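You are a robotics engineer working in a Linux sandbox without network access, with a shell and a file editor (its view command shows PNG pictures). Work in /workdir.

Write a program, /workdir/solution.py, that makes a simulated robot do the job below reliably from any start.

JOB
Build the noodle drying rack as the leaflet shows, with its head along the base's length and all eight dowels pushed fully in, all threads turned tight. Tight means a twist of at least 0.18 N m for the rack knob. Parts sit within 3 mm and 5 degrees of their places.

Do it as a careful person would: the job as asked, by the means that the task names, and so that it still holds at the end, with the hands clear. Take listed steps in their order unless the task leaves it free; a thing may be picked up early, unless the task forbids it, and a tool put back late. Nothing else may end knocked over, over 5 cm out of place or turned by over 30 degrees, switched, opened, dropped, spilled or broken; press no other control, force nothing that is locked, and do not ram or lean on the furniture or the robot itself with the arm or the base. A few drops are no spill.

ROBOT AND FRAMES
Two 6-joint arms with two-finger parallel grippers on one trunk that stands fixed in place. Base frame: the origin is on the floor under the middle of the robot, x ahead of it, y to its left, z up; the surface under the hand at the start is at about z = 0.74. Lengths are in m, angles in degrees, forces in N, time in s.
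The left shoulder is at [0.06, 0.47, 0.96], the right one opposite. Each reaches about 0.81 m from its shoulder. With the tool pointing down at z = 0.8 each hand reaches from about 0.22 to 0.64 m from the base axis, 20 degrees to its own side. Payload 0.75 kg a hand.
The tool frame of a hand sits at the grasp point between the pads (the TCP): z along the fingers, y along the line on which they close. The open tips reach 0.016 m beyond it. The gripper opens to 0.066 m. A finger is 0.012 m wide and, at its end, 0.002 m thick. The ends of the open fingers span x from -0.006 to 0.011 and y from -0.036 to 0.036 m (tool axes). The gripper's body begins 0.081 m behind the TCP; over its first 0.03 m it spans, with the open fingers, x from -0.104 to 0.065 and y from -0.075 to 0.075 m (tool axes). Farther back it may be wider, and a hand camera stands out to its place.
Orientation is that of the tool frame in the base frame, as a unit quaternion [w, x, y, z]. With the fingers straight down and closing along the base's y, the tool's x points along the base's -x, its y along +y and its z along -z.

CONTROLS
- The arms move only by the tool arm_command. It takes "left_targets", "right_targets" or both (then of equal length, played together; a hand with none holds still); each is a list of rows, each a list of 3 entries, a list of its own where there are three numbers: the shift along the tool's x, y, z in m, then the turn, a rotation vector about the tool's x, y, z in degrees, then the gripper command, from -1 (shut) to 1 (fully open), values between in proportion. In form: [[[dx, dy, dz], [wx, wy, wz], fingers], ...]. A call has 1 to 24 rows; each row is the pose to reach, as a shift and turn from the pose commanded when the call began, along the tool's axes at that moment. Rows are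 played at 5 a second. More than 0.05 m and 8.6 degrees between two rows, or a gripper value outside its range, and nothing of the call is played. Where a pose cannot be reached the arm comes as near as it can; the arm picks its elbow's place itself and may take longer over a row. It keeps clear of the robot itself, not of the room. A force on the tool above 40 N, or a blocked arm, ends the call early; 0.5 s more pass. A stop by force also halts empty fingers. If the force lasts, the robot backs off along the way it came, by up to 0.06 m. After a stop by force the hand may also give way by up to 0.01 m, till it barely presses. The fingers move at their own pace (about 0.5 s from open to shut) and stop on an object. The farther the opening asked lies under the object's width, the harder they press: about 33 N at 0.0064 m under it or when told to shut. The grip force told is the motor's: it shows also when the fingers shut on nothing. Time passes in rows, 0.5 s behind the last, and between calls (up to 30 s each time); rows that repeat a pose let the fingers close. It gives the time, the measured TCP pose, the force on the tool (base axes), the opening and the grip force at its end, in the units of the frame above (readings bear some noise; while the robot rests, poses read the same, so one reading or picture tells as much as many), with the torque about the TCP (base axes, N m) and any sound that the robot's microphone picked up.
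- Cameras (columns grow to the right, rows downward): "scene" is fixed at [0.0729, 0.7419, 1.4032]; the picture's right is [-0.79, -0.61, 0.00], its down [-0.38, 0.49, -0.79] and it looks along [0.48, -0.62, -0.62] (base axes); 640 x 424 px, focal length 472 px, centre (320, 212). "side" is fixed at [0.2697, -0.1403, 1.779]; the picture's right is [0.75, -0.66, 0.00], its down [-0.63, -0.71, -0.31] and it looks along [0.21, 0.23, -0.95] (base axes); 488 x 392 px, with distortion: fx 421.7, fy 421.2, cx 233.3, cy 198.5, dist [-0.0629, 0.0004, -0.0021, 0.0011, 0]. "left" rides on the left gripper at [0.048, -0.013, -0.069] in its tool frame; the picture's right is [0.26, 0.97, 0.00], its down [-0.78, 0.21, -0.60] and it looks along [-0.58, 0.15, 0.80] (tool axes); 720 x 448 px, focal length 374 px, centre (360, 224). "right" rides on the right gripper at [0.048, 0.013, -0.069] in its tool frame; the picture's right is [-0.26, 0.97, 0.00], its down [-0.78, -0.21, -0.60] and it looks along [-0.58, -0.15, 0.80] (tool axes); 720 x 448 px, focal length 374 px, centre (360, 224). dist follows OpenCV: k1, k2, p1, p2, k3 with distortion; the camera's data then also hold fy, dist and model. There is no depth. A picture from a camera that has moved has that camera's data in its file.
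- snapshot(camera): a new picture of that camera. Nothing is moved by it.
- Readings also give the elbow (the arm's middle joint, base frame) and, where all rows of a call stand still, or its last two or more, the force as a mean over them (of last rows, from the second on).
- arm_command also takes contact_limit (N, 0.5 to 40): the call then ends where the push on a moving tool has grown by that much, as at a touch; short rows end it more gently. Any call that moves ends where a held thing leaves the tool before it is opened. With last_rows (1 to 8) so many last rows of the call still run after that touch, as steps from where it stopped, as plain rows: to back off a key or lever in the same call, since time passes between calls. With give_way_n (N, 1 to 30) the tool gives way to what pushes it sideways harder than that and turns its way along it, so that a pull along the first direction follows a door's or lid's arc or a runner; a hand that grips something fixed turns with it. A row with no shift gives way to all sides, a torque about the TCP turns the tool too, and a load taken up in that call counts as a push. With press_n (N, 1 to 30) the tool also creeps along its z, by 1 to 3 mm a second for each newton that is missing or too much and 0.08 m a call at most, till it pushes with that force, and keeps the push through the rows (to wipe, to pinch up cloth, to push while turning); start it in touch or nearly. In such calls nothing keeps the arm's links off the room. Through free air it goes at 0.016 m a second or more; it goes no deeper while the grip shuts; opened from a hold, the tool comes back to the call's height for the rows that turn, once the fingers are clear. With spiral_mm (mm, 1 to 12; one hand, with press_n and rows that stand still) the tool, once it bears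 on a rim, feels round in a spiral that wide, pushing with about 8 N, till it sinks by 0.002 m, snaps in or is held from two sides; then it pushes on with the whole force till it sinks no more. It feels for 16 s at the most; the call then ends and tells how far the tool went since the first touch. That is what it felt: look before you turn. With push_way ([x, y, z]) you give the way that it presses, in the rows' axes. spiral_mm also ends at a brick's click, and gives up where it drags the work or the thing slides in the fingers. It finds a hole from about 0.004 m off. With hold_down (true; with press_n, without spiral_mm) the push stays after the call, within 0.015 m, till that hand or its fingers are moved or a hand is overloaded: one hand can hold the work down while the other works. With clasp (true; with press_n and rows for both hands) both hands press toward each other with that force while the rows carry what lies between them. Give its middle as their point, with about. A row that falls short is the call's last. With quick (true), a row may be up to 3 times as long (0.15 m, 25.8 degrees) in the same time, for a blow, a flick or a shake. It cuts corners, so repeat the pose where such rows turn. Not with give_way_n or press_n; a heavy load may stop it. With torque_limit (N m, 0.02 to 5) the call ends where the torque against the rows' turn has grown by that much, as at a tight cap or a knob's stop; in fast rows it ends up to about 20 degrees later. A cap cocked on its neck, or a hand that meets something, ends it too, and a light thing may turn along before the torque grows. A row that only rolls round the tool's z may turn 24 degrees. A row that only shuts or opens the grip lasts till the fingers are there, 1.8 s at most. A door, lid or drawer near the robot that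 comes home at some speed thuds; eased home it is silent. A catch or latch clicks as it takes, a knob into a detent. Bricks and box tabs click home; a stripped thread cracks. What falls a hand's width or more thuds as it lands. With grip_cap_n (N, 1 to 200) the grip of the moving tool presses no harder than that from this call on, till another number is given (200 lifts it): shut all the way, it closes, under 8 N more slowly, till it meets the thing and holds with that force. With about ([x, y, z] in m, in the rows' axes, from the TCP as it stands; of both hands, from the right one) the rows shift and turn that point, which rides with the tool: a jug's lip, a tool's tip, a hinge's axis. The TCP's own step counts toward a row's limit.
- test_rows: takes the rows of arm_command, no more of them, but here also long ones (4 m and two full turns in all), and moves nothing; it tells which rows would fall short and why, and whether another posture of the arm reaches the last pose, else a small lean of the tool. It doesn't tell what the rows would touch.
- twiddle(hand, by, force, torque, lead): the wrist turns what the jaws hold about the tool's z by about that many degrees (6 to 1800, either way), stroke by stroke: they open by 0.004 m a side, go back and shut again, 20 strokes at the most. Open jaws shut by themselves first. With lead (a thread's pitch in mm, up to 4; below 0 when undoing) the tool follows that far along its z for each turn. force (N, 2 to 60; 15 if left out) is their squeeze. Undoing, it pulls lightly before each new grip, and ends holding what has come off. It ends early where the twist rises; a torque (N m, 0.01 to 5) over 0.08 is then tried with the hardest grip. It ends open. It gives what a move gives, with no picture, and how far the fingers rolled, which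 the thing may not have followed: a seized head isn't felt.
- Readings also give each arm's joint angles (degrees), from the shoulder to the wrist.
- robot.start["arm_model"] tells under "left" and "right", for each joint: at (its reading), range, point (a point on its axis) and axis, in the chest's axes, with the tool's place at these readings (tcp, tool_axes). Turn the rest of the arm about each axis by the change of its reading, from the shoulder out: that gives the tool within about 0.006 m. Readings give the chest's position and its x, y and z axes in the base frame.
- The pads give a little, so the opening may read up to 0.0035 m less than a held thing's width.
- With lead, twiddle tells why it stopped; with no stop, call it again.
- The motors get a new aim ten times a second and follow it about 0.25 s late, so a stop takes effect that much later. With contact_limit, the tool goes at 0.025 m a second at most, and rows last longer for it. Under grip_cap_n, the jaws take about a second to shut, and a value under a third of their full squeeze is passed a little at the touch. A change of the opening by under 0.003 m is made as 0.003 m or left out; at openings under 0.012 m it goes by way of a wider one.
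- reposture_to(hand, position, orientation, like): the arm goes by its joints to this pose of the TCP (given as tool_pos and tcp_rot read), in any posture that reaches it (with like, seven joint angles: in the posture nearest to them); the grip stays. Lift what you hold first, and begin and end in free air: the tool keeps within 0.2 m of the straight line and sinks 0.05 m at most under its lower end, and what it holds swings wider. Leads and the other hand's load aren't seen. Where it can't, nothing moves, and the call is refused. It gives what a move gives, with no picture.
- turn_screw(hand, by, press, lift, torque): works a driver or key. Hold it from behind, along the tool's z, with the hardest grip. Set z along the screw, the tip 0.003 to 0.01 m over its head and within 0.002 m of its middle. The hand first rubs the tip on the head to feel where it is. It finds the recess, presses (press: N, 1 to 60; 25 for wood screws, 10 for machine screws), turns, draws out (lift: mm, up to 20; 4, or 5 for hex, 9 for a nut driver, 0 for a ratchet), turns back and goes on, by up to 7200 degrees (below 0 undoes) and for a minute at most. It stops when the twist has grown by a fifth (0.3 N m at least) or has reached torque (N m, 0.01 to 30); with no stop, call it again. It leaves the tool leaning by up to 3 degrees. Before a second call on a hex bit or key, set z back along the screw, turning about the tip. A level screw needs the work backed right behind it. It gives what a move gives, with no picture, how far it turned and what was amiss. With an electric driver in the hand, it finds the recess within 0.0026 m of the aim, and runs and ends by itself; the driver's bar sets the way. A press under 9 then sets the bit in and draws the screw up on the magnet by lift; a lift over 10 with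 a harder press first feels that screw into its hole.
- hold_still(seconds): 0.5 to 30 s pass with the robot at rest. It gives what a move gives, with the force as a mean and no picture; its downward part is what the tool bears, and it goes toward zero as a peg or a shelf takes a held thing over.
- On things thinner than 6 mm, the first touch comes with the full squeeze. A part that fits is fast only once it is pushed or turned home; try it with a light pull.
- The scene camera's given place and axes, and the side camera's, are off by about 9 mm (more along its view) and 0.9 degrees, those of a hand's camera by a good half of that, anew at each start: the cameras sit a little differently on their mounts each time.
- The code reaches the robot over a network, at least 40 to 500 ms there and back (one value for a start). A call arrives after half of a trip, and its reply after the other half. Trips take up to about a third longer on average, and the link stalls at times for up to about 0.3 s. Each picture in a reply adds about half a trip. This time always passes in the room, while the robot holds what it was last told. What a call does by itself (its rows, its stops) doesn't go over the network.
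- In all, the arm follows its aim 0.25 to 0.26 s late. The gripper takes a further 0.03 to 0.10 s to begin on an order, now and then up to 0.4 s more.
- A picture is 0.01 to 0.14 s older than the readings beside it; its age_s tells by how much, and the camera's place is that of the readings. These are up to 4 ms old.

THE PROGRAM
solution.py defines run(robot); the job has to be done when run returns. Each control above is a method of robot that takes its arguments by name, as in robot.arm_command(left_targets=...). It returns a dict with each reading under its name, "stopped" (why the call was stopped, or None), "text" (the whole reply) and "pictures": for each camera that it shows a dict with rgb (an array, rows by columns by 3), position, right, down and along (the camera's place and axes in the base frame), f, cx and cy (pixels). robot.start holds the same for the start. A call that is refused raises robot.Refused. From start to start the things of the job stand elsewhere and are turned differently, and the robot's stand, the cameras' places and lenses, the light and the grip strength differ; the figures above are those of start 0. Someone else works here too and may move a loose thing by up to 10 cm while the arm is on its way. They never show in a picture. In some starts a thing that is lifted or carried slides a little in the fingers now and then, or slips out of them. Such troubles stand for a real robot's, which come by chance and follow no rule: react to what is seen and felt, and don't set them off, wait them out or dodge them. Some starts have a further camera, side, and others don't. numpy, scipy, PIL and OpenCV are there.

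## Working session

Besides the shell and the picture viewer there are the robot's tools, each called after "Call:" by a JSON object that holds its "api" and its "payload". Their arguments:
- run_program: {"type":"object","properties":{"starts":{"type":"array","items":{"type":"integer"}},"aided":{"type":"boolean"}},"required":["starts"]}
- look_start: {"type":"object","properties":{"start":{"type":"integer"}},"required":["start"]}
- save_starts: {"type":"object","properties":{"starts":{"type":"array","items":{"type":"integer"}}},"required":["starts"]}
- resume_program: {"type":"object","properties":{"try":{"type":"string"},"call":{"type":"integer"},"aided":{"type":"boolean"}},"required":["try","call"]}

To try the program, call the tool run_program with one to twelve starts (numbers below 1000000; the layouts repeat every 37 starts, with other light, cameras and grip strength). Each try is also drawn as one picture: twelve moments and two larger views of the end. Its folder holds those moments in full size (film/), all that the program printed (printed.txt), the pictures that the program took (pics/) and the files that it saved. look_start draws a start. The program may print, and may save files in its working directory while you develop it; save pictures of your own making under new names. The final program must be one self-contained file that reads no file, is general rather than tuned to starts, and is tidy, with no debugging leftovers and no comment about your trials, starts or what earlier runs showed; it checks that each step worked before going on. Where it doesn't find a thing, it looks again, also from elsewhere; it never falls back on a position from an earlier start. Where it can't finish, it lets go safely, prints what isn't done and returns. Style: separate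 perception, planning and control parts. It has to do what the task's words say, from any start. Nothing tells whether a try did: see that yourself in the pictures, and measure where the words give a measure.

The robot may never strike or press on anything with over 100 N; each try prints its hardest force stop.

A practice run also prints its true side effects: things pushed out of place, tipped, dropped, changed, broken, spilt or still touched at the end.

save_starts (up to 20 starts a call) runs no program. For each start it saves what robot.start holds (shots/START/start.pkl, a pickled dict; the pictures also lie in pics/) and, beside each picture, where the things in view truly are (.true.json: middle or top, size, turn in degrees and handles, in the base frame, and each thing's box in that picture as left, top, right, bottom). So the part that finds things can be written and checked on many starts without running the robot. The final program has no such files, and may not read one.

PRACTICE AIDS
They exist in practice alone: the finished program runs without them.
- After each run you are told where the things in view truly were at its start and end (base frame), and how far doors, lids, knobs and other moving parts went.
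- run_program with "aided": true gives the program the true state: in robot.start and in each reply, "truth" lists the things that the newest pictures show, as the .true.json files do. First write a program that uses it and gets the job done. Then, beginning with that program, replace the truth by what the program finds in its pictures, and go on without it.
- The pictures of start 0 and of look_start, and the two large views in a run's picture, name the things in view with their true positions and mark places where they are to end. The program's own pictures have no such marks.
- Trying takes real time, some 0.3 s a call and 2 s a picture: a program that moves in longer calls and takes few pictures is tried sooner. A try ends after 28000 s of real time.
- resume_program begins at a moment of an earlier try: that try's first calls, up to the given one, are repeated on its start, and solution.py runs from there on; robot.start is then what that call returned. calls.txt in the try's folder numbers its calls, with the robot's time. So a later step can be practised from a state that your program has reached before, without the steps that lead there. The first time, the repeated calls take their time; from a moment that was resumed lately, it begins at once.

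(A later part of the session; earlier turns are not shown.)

```bash
cd /workdir/dev; ls; wc -l src/*.py; cat b.sh; cat cfg.txt; cat src/a_geometry.py src/b_models.py
```

```text
b.sh
cfg.txt
devhead.py
dl.py
dv.py
e1.py
e2.py
e3.py
e4.py
ed.py
fronts.pkl
layouts.pkl
lib0.py
mk.py
models0.py
mont.py
o1.txt
o2.txt
off.py
old
rp.py
src
sub.py
t1.py
t10.py
t11.py
t12.py
t13.py
t14.py
t15.py
t16.py
t17.py
t2.py
t20.py
t21.py
t22.py
t23.py
t24.py
t25.py
t26.py
t27.py
t28.py
t29.py
t3.py
t30.py
t31.py
t32.py
t33.py
t34.py
t35.py
t36.py
t37.py
t38.py
t39.py
t4.py
t40.py
t41.py
t42.py
t43.py
t44.py
t45.py
t46.py
t47.py
t48.py
t49.py
t5.py
t50.py
t6.py
t7.py
t8.py
t9.py
vis0.py
x0.pkl
   149 src/a_geometry.py
   360 src/b_models.py
   277 src/c_vision.py
   241 src/d_survey.py
   578 src/e_planning.py
   306 src/f_control.py
   512 src/g_job.py
  2423 total
cd /workdir/dev; cat src/*.py devhead.py $1 > ../solution.py
dict(drop=0.35)
"""Builds the noodle drying rack: post into base, head onto post, knob, eight dowels.

Lengths are in metres and angles in degrees; a pose is a 4 x 4 matrix in the robot's base frame.
The parts of the program: geometry, models, perception, planning, control and the job itself.
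"""
from collections import namedtuple
from contextlib import contextmanager, suppress
from copy import copy
from itertools import product

import cv2
import numpy as np
from scipy.optimize import least_squares, linear_sum_assignment
from scipy.sparse.csgraph import dijkstra
from scipy.spatial import ConvexHull
from scipy.spatial.transform import Rotation

# ================================================================================ geometry

EX, EY, EZ = np.eye(3)
TABLE_Z = 0.74


class Trouble(Exception):
    """A step did not work out."""


class NoPlan(Trouble):
    """The arms cannot do what is asked with the things as they lie."""


def norm(v):
    return np.linalg.norm(v, axis=-1)


def unit(v):
    v = np.asarray(v, float)
    return v / np.maximum(norm(v), 1e-12)[..., None]


def dot(a, b):
    return (a * b).sum(-1)


def wrap(angle, period=360.0):
    return (angle + period / 2) % period - period / 2


def grid(*axes):
    """All combinations of the values, one flat array for each axis."""
    return [a.ravel() for a in np.meshgrid(*axes, indexing='ij')]


def rot(vector):
    return Rotation.from_rotvec(np.array(vector, float), degrees=True).as_matrix()


def rotvec(matrix):
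    return Rotation.from_matrix(np.array(matrix)).as_rotvec(degrees=True)


def spin(axis, degrees):
    """Rotation matrices about a coordinate axis (0, 1 or 2)."""
    c, s = np.cos(np.radians(degrees)), np.sin(np.radians(degrees))
    i, j = (axis + 1) % 3, (axis + 2) % 3
    R = np.zeros(np.shape(c) + (3, 3))
    R[..., axis, axis] = 1
    R[..., i, i], R[..., i, j], R[..., j, i], R[..., j, j] = c, -s, s, c
    return R


def pose(R=np.eye(3), p=(0, 0, 0)):
    R, p = np.asarray(R, float), np.asarray(p, float)
    T = np.zeros(np.broadcast_shapes(R.shape[:-2], p.shape[:-1]) + (4, 4))
    T[..., :3, :3], T[..., :3, 3], T[..., 3, 3] = R, p, 1
    return T


inv = np.linalg.inv


def apply(T, points):
    points = np.asarray(points, float)
    if points.ndim == 1:
        return T[..., :3, :3] @ points + T[..., :3, 3]
    return points @ np.swapaxes(T[..., :3, :3], -1, -2) + T[..., None, :3, 3]


def shifted(T, by):
    return pose(T[..., :3, :3], T[..., :3, 3] + by)


def backed(tool, by):
    """A tool pose drawn back along the fingers."""
    return shifted(tool, -by * tool[..., :3, 2])


def nudged(T, x):
    """T shifted by x[:3] and turned about its own origin by x[3:], in its parent's axes."""
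    return pose(rot(x[..., 3:]) @ T[..., :3, :3], T[..., :3, 3] + x[..., :3])


def difference(T, T0):
    """The x for which nudged(T0, x) is T."""
    turn = rotvec(T[..., :3, :3] @ np.swapaxes(T0[..., :3, :3], -1, -2))
    return np.concatenate([T[..., :3, 3] - T0[..., :3, 3], turn], -1)


def turns(axis, degrees):
    return pose(spin(axis, np.array(degrees, float)))


def nearest_turn(T, alike, reference):
    """Of the poses that look the same as T, the one that is turned most nearly like the reference."""
    return (T @ alike)[norm(difference(T @ alike, reference)[:, 3:]).argmin()]


def straightened(T):
    """T turned so that the axis that is nearest to upright stands upright."""
    up = T[:3, np.abs(T[2, :3]).argmax()]
    return nudged(T, np.r_[0, 0, 0, np.degrees(np.cross(up * np.sign(up[2]), EZ))])


def level(x, y, z, yaw):
    return pose(spin(2, yaw), np.stack(np.broadcast_arrays(x, y, z), -1))


def bearing(v):
    return np.degrees(np.arctan2(v[..., 1], v[..., 0]))


def yaw_of(T):
    return bearing(T[..., :3, 0])


def levelled(T, height):
    return level(*T[:2, 3], TABLE_Z + height, yaw_of(T))


def angle_between(a, b):
    return np.degrees(np.arccos(np.clip(dot(unit(a), unit(b)), -1, 1)))


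def hand_axes(heading, tilt, lean=0.0):
    """Tool axes with the camera facing `heading`, the fingers raised by `tilt` from straight
    down toward that heading, and the whole leant about the level line of the heading."""
    return spin(2, heading) @ spin(0, lean) @ spin(1, -np.asarray(tilt)) @ np.diag([-1.0, 1.0, -1.0])


# ================================================================================ models

PINE, WALNUT, RED, DARK, OTHER = range(5)
CORNER, TUBE, MOUTH = range(3)
SIGNS = np.array(list(product((-1, 1), repeat=3)))


def ring(axis, count):
    """Unit vectors around a coordinate axis."""
    return spin(np.abs(axis).argmax(), np.arange(count) * 360 / count) @ np.roll(np.abs(axis), 1)


class Shape:
    """A rigid thing: convex solids, and sample points on the edges that a camera can find.
    An edge sample holds its place, its direction, the normals of its two faces, the radius of
    its rounding, its kind and its material."""

    def __init__(self, name, spacing=0.004, tolerance=0.0005):
        self.name, self.spacing, self.tolerance = name, spacing, tolerance
        self.solids, self.boxes, self.edges = [], [], np.zeros((0, 15))

    def solid(self, corners, material):
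        corners = np.asarray(corners, float)
        self.solids.append((np.unique(ConvexHull(corners).equations.round(7), axis=0), material))
        self.boxes.append((corners.min(0), corners.max(0)))
        return self

    def add_edges(self, points, *fields):
        fields = [np.broadcast_to(field, points.shape) for field in fields]
        self.edges = np.vstack([self.edges, np.hstack([points] + fields)])

    def line(self, a, b, *fields):
        count = max(3, int(norm(b - a) / self.spacing))
        self.add_edges(a + np.outer((np.arange(count) + 0.5) / count, b - a), unit(b - a), *fields)

    def box(self, centre, size, material, rounding=0.0, hidden=()):
        """`hidden` lists the faces whose edges are left out."""
        centre, half = np.array(centre, float), np.array(size) / 2
        for k, a, b in product(range(3), (-1, 1), (-1, 1)):
            along, n1, n2 = np.roll(np.eye(3), -k, 0) * [[1], [a], [b]]
            if all(max(n1 @ face, n2 @ face) < 0.5 for face in hidden):
                middle, reach = centre + (n1 + n2) * (half - rounding), along * (half - 0.0015)
                self.line(middle - reach, middle + reach, n1, n2, (rounding, CORNER, material))
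        return self.solid(centre + SIGNS * half, material)

    def rod(self, centre, axis, length, radius, material, chamfer=0.0):
        """A round bar whose ends may be chamfered."""
        ends, N = np.array([-axis, axis]), ring(axis, int(18 + 1200 * radius))
        shoulders, faces = centre + ends * (length / 2 - chamfer), centre + ends * length / 2
        if material != OTHER:
            self.line(*shoulders, axis, axis, (radius, TUBE, material))
            for out, shoulder, face in zip(ends, shoulders, faces):
                slope = unit(N + out) if chamfer else out
                self.add_edges(shoulder + N * radius, np.cross(axis, N), N, slope, (0, CORNER, material))
                if chamfer:
                    self.add_edges(face + N * (radius - chamfer), np.cross(axis, N), slope, out, (0, CORNER, material))
        N = ring(axis, 12)
        return self.solid(np.vstack([*(shoulders[:, None] + radius * N), *(faces[:, None] + (radius - chamfer) * N)]),
                          material)

    def tenon(self, root, end, side, material, chamfer=0.002):
        """A square peg along x with a chamfered end."""
        out, kind, corners = np.sign(end - root) * EX, (0, CORNER, material), []
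        root, shoulder, end = root * EX, end * EX - chamfer * out, end * EX
        for n in ring(EX, 4):
            t, slope = np.cross(EX, n), unit(n + out)
            corners += [root + (n + t) * side / 2, shoulder + (n + t) * side / 2, end + (n + t) * (side / 2 - chamfer)]
            self.line(*corners[-3:-1], n, t, kind)
            self.line(corners[-2], corners[-2] - t * side, n, slope, kind)
            self.line(corners[-1], corners[-1] - t * (side - 2 * chamfer), slope, out, kind)
        return self.solid(corners, material)

    def bore(self, centre, axis, radius, material):
        N = ring(axis, 28)
        self.add_edges(centre + N * radius, np.cross(axis, N), axis, -N, (0, MOUTH, material))
        return self

    def mortise(self, centre, axis, side, material):
        for n in ring(axis, 4):
            middle, reach = centre + n * side / 2, np.cross(axis, n) * (side / 2 - 0.001)
            self.line(middle - reach, middle + reach, axis, -n, (0, MOUTH, material))
        return self

    def cast(self, origin, rays):
        """How far each ray runs till it meets the shape, and the material that it meets."""
        nearest, met = np.full(len(rays), np.inf), np.full(len(rays), -1)
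        for planes, material in self.solids:
            slope = rays @ planes[:, :3].T
            t = -(planes[:, :3] @ origin + planes[:, 3]) / np.where(slope == 0, 1e-12, slope)
            enter, leave = np.where(slope < 0, t, -np.inf).max(1), np.where(slope < 0, np.inf, t).min(1)
            hit = (0 < enter) & (enter < np.minimum(leave, nearest))
            nearest[hit], met[hit] = enter[hit], material
        return nearest, met

    def corners(self):
        return np.vstack([np.where(SIGNS > 0, high, low) for low, high in self.boxes])

    def balls(self):
        """Small spheres (x, y, z, radius) that fill the shape."""
        out = []
        for low, high in self.boxes:
            radius = (high - low).min() / 2
            axes = [np.linspace(a + radius, b - radius, int(np.ceil((b - a - 2 * radius) / 0.02 - 0.01)) + 1)
                    for a, b in zip(low, high)]
            out.append(np.column_stack(grid(*axes, [radius * 1.15])))
        return np.vstack(out)


# Each part has its origin in its middle and its length along x; as it lies on the table, z is up.
HOLES_ALONG_HEAD = (-0.088, -0.036, 0.036, 0.088)
HEAD_HALF_WIDTH, HOLE_DEPTH = 0.026, 0.0228
DOWEL_HALF, DOWEL_RADIUS = 0.08, 0.006
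DOWELS_ON_REST = pose(p=[(0, y, 0.013) for y in (-0.057, -0.019, 0.019, 0.057)])

BASE = Shape('base').box((0, 0, 0.0016), (0.2, 0.16, 0.0308), PINE).mortise(0.017 * EZ, EZ, 0.0228, PINE)
POST = Shape('post', 0.003).box((-0.008, 0, 0), (0.166, 0.03, 0.03), PINE, 0.002)
POST.tenon(-0.091, -0.117, 0.022, PINE).tenon(0.075, 0.104, 0.018, PINE)
POST.rod((0.11, 0, 0), EX, 0.014, 0.0025, OTHER)
HEAD = Shape('head').box((0, 0, 0), (0.212, 0.052, 0.03), WALNUT)
for face in (-1, 1):
    HEAD.mortise(face * 0.015 * EZ, face * EZ, 0.0184, WALNUT)
    for along in HOLES_ALONG_HEAD:
        HEAD.bore(along * EX + face * HEAD_HALF_WIDTH * EY, face * EY, 0.0061, WALNUT)
KNOB = Shape('knob', 0.002, 0.0013).rod((0, 0, 0.003), EZ, 0.02, 0.0175, RED, 0.0012)
KNOB.rod((0, 0, -0.0115), EZ, 0.003, 0.016, RED)
DOWEL = Shape('dowel').rod((0, 0, 0), EX, 2 * DOWEL_HALF, DOWEL_RADIUS, PINE, 0.0018)
REST = Shape('dowel rest').box((0, 0, -0.008), (0.12, 0.152, 0.006), WALNUT)
for face in (-1, 1):
    REST.box((face * 0.054, 0, 0.0035), (0.012, 0.152, 0.017), WALNUT, hidden=[-EZ])
LEAFLET = Shape('leaflet')
for height in np.arange(0, 0.265, 0.038):
    LEAFLET.solid(np.array([(0.5 * height, -0.21, height), (0.2, 0.21, height + 0.038)])[
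        (SIGNS > 0) * 1, range(3)], OTHER)

MIDDLE_HEIGHT = {BASE: 0.017, POST: 0.015, HEAD: 0.015, KNOB: 0.013, DOWEL: 0.006, REST: 0.011, LEAFLET: 0.0}
POST_ON_BASE = pose(spin(1, -90), (0, 0, 0.108))
HEAD_ON_POST = pose(spin(1, 90), (0.09, 0, 0))
KNOB_ON_HEAD = pose(p=(0, 0, 0.033))
THREAD_TRAVEL, TIGHT_TWIST = 0.005, 0.18
QUARTER_ROLLS, HALF_TURNS = turns(0, (0, 90, 180, 270)), turns(2, (0, 180))
ALL_TURNS, SMALL_ROLLS = turns(2, np.arange(0, 360, 20)), turns(0, (0, -9, 9, -18, 18, -27, 27))

FULL_GAP, PAD_MIDDLE = 0.066, 0.003
CAMERA_MOUNT = {'left': pose(rot([-31.161, -23.981, 72.430]), [0.0479, -0.0127, -0.0693]),
                'right': pose(rot([-25.673, -33.408, 100.795]), [0.0479, 0.0127, -0.0693])}


def finger_corners(gap, back):
    """The corners of both fingers' sections, so far back from the tips."""
    xs = (0.0088 + 0.204 * back, -0.001 - 0.363 * back)
    ys = (gap / 2 + 0.085 * back, gap / 2 + 0.002 + 0.428 * back)
    return np.array([[(x, side * y, 0.016 - back) for x in xs for y in ys] for side in (-1, 1)])


def hand_shape(gap):
    """What a hand hides from a camera."""
    hand = Shape('hand').solid((-0.02, 0, -0.14) + SIGNS * (0.085, 0.075, 0.055), DARK)
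    for corners in np.hstack([finger_corners(gap, 0), finger_corners(gap, 0.097)]):
        hand.solid(corners, DARK)
    return hand


def hand_balls(gap, side):
    """Spheres (x, y, z, radius) that cover a hand."""
    balls = [(0, 0, z, 0.04) for z in (-0.19, -0.16, -0.125)]
    balls += [(0, y, -0.102, 0.025) for y in (-0.058, -0.028, 0.028, 0.058)]
    balls += [(-0.045, 0, -0.115, 0.028), (-0.082, 0, -0.105, 0.03),
              (0.053, CAMERA_MOUNT[side][1, 3], -0.079, 0.025)]
    for back in (0.001, 0.009, 0.019, 0.031, 0.045, 0.062, 0.08):
        for corners in finger_corners(gap, back)[:, :3]:
            inward = unit(corners.mean(0) - corners)
            radius = 0.001 + 0.09 * back
            balls += [(*centre, radius) for centre in corners + inward * radius]
    return np.array(balls)


class Grip:
    """How a part may be gripped: its width between the pads, the opening for the approach and the
    turns that leave it the same. Each hold is given by the place along the part, the hand's
    heading and tilt, how far the tips reach past the part's axis, and a cost."""

    def __init__(self, width, opening, alike, holds):
        along, heading, tilt, past, self.costs = np.transpose(holds)
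        R = hand_axes(heading, tilt)
        pads = (PAD_MIDDLE, 0, 0.016) - np.outer(past, EZ)
        self.holds = pose(R, np.outer(along, EX) - (R @ pads[..., None])[..., 0])
        self.width, self.opening, self.alike = width, opening, alike


GRIPS = {
    POST: Grip(0.03, 0.046, QUARTER_ROLLS, [
        (along, heading, tilt, 0.0105, 5 * along + heading / 180 + abs(tilt) / 75)
        for along, heading, tilt in product((0.005, 0.03), (0, 180), (0, -15, 15))]),
    HEAD: Grip(0.052, FULL_GAP, HALF_TURNS, [
        (0, 0, tilt, 0.01, (tilt - 15) ** 2 / 1500) for tilt in (-15, 0, 10, 20, 28)]),
    KNOB: Grip(0.035, 0.052, ALL_TURNS, [(0, 0, tilt, 0.007, tilt ** 2 / 3000) for tilt in (0, 15, 30, 38)]),
    DOWEL: Grip(0.012, 0.028, (HALF_TURNS[:, None] @ SMALL_ROLLS).reshape(-1, 4, 4), [
        (0.008, 0, 35, 0.0105, 0), (0.008, 0, 27, 0.0105, 0.5), (0.008, 0, 25, 0.0025, 1.5)])}
ROUGH_HOLDS = {POST: product((-0.07, -0.035, 0.005, 0.06), (0, 180), (0, 25, 45), [0.008]),
               HEAD: product((-0.088, -0.065, -0.04, 0.04), [0], (0, 25, 45, 55), [0.004]),
               KNOB: product([0], [0], (45, 55), [0.007]),
               DOWEL: product((-0.072, -0.04, 0.008), [0], (0, 25, 45, 55), [0.0035])}
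ROUGH_GRIPS = {shape: Grip(grip.width, 0.02 if shape is DOWEL else grip.opening, grip.alike,
                           [(*hold, 0) for hold in ROUGH_HOLDS[shape]]) for shape, grip in GRIPS.items()}
POST_AS_HANDLE = Grip(0.03, 0.056, QUARTER_ROLLS, [(-0.045, 0, -26, 0.0105, 0), (-0.03, 0, -18, 0.0105, 2)])


class Thing:
    """A shape at a pose; while an arm holds it, it rides with that arm's tool."""

    def __init__(self, shape, T):
        self.shape, self.name = shape, shape.name
        self.holder, self.local = None, T

    @property
    def T(self):
        return self.local if self.holder is None else self.holder.tool() @ self.local

    @T.setter
    def T(self, T):
        self.local = T if self.holder is None else inv(self.holder.tool()) @ T

    def hand_over(self, holder):
        T = self.T
        self.holder = holder
        self.T = T


class Seat:
    """Where a part belongs on its parent. In the parent's frame: the part's pose, and the way it
    goes in. `depth` is how far it goes in; `alike` are the turns that fit just as well;
    `sides` are the arms that may fit it."""

    def __init__(self, name, shape, parent, local, way, depth, alike, stand_off, sides=('left', 'right')):
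        self.name, self.shape, self.parent, self.local, self.local_way = name, shape, parent, local, way
        self.depth, self.alike, self.hover, self.sides = depth, alike, depth + stand_off, sides
        self.part, self.misses = None, 0

    @property
    def way(self):
        return self.parent.T[:3, :3] @ self.local_way

    def place(self, short=0.0):
        """The part's pose when it is so far short of home."""
        return self.parent.T @ shifted(self.local, -short * self.local_way)

    def aim(self, short):
        """The same, set a little aside after each miss, and each time in another direction."""
        aside = rot(137.5 * self.misses * self.local_way) @ np.roll(self.local_way, 1)
        return shifted(self.place(short), self.parent.T[:3, :3] @ aside * 0.0013 * (self.misses > 1))

    def leading_end(self, short=0.0):
        """Where the end of the part that goes in first is then."""
        length = (self.shape.corners() @ self.local[:3, :3].T @ self.local_way).max()
        return self.place(short - length)[:3, 3]

    def offset(self, T):
        """How far a pose is short of home, and how far off the way in."""
        d = self.place()[:3, 3] - T[:3, 3]
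        return d @ self.way, norm(d - (d @ self.way) * self.way)


def post_seat(base):
    return Seat('the post into the base', POST, base, POST_ON_BASE, -EZ, 0.026, QUARTER_ROLLS, 0.02)


def head_seat(post):
    return Seat('the head onto the post', HEAD, post, HEAD_ON_POST, -EX, 0.029, HALF_TURNS, 0.03)


def knob_seat(head):
    return Seat('the knob onto the stud', KNOB, head, KNOB_ON_HEAD, -EZ, 0.007, ALL_TURNS, 0.015)


def dowel_seat(head, face, along):
    middle = (along, face * (HEAD_HALF_WIDTH - HOLE_DEPTH + DOWEL_HALF), 0)
    side = 'left' if face > 0 else 'right'
    return Seat(f'dowel {HOLES_ALONG_HEAD.index(along) + 1} into the {side} side', DOWEL, head,
                pose(spin(2, -90 * face), middle), -face * EY, HOLE_DEPTH, SMALL_ROLLS, 0.022, [side])


class World:
    """The arms and the things as last seen. Till all are found, the arms keep out of the space
    where they may be."""
    COUNTS = {BASE: 1, LEAFLET: 1, REST: 2, HEAD: 1, POST: 1, KNOB: 1, DOWEL: 8}
    LOW_THINGS, LEAFLET_ZONE = ((0.2, -1, 0), (1, 1, 0.8)), ((0.6, -0.4, 0), (1, 0.4, 1.02))

    def __init__(self, arms):
        self.arms, self.things, self.fitted, self.lost = arms, [], [], []
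        self.front = None

    def missing(self, shape):
        return self.COUNTS[shape] - sum(thing not in self.lost for thing in self.all(shape))

    def keep_out(self):
        return [self.LOW_THINGS] * any(map(self.missing, self.COUNTS)) + [self.LEAFLET_ZONE] * self.missing(LEAFLET)

    def other(self, arm):
        return self.arms[1 - self.arms.index(arm)]

    def all(self, *shapes):
        return [thing for thing in self.things if thing.shape in shapes]

    def one(self, shape):
        return self.all(shape)[0]

    def loose(self, *shapes):
        return [thing for thing in self.all(*shapes) if thing not in self.fitted]

    def held(self, arm):
        return next((thing for thing in self.things if thing.holder is arm), None)

    def imagined(self, without=(), extra=()):
        world = copy(self)
        world.things = [thing for thing in self.things if thing not in without] + list(extra)
        world.keep_out = self.keep_out
        return world

    def overhang(self, shape, poses):
        """How far a shape at each pose sticks out over the table's near edge."""
        return -apply(inv(self.front) @ poses, shape.corners())[..., 0].min(-1)

    def scenery(self, without=()):
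        return [(thing.shape, thing.T) for thing in self.things if thing not in (*without, *self.lost)]

    def group(self, thing):
        """A thing and what goes with it: the rack's parts go together."""
        return self.fitted if thing in self.fitted else [thing]

    def on_rest(self, rest):
        return [dowel for dowel in self.loose(DOWEL) if norm(dowel.T[:3, 3] - rest.T[:3, 3]) < 0.075]

    def company(self, thing):
        """A thing, and what it forms a whole with: the rack so far, or a rest and its dowels."""
        wholes = [self.fitted] + [[rest, *self.on_rest(rest)] for rest in self.all(REST)]
        return [thing] + [part for whole in wholes if thing in whole for part in whole if part is not thing]

    def move(self, thing, T):
        change = T @ inv(thing.T)
        for part in self.group(thing):
            part.T = change @ part.T

    def lose(self, thing):
        """Notes that a thing is no longer where it was."""
        if thing.holder:
            thing.hand_over(None)
            thing.T = levelled(thing.T, MIDDLE_HEIGHT[thing.shape])
        self.lost += self.company(thing)

    def place(self, shape, T):
        """Notes that a thing of this shape has been found."""
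        lost = [thing for thing in self.all(shape) if thing in self.lost]
        if not lost:
            self.things.append(Thing(shape, T))
            return
        thing = min(lost, key=lambda thing: norm(thing.T[:3, 3] - T[:3, 3]))
        self.move(thing, nearest_turn(T, HALF_TURNS, thing.T) if shape is BASE else T)
        self.lost = [other for other in self.lost if other not in self.group(thing)]
```

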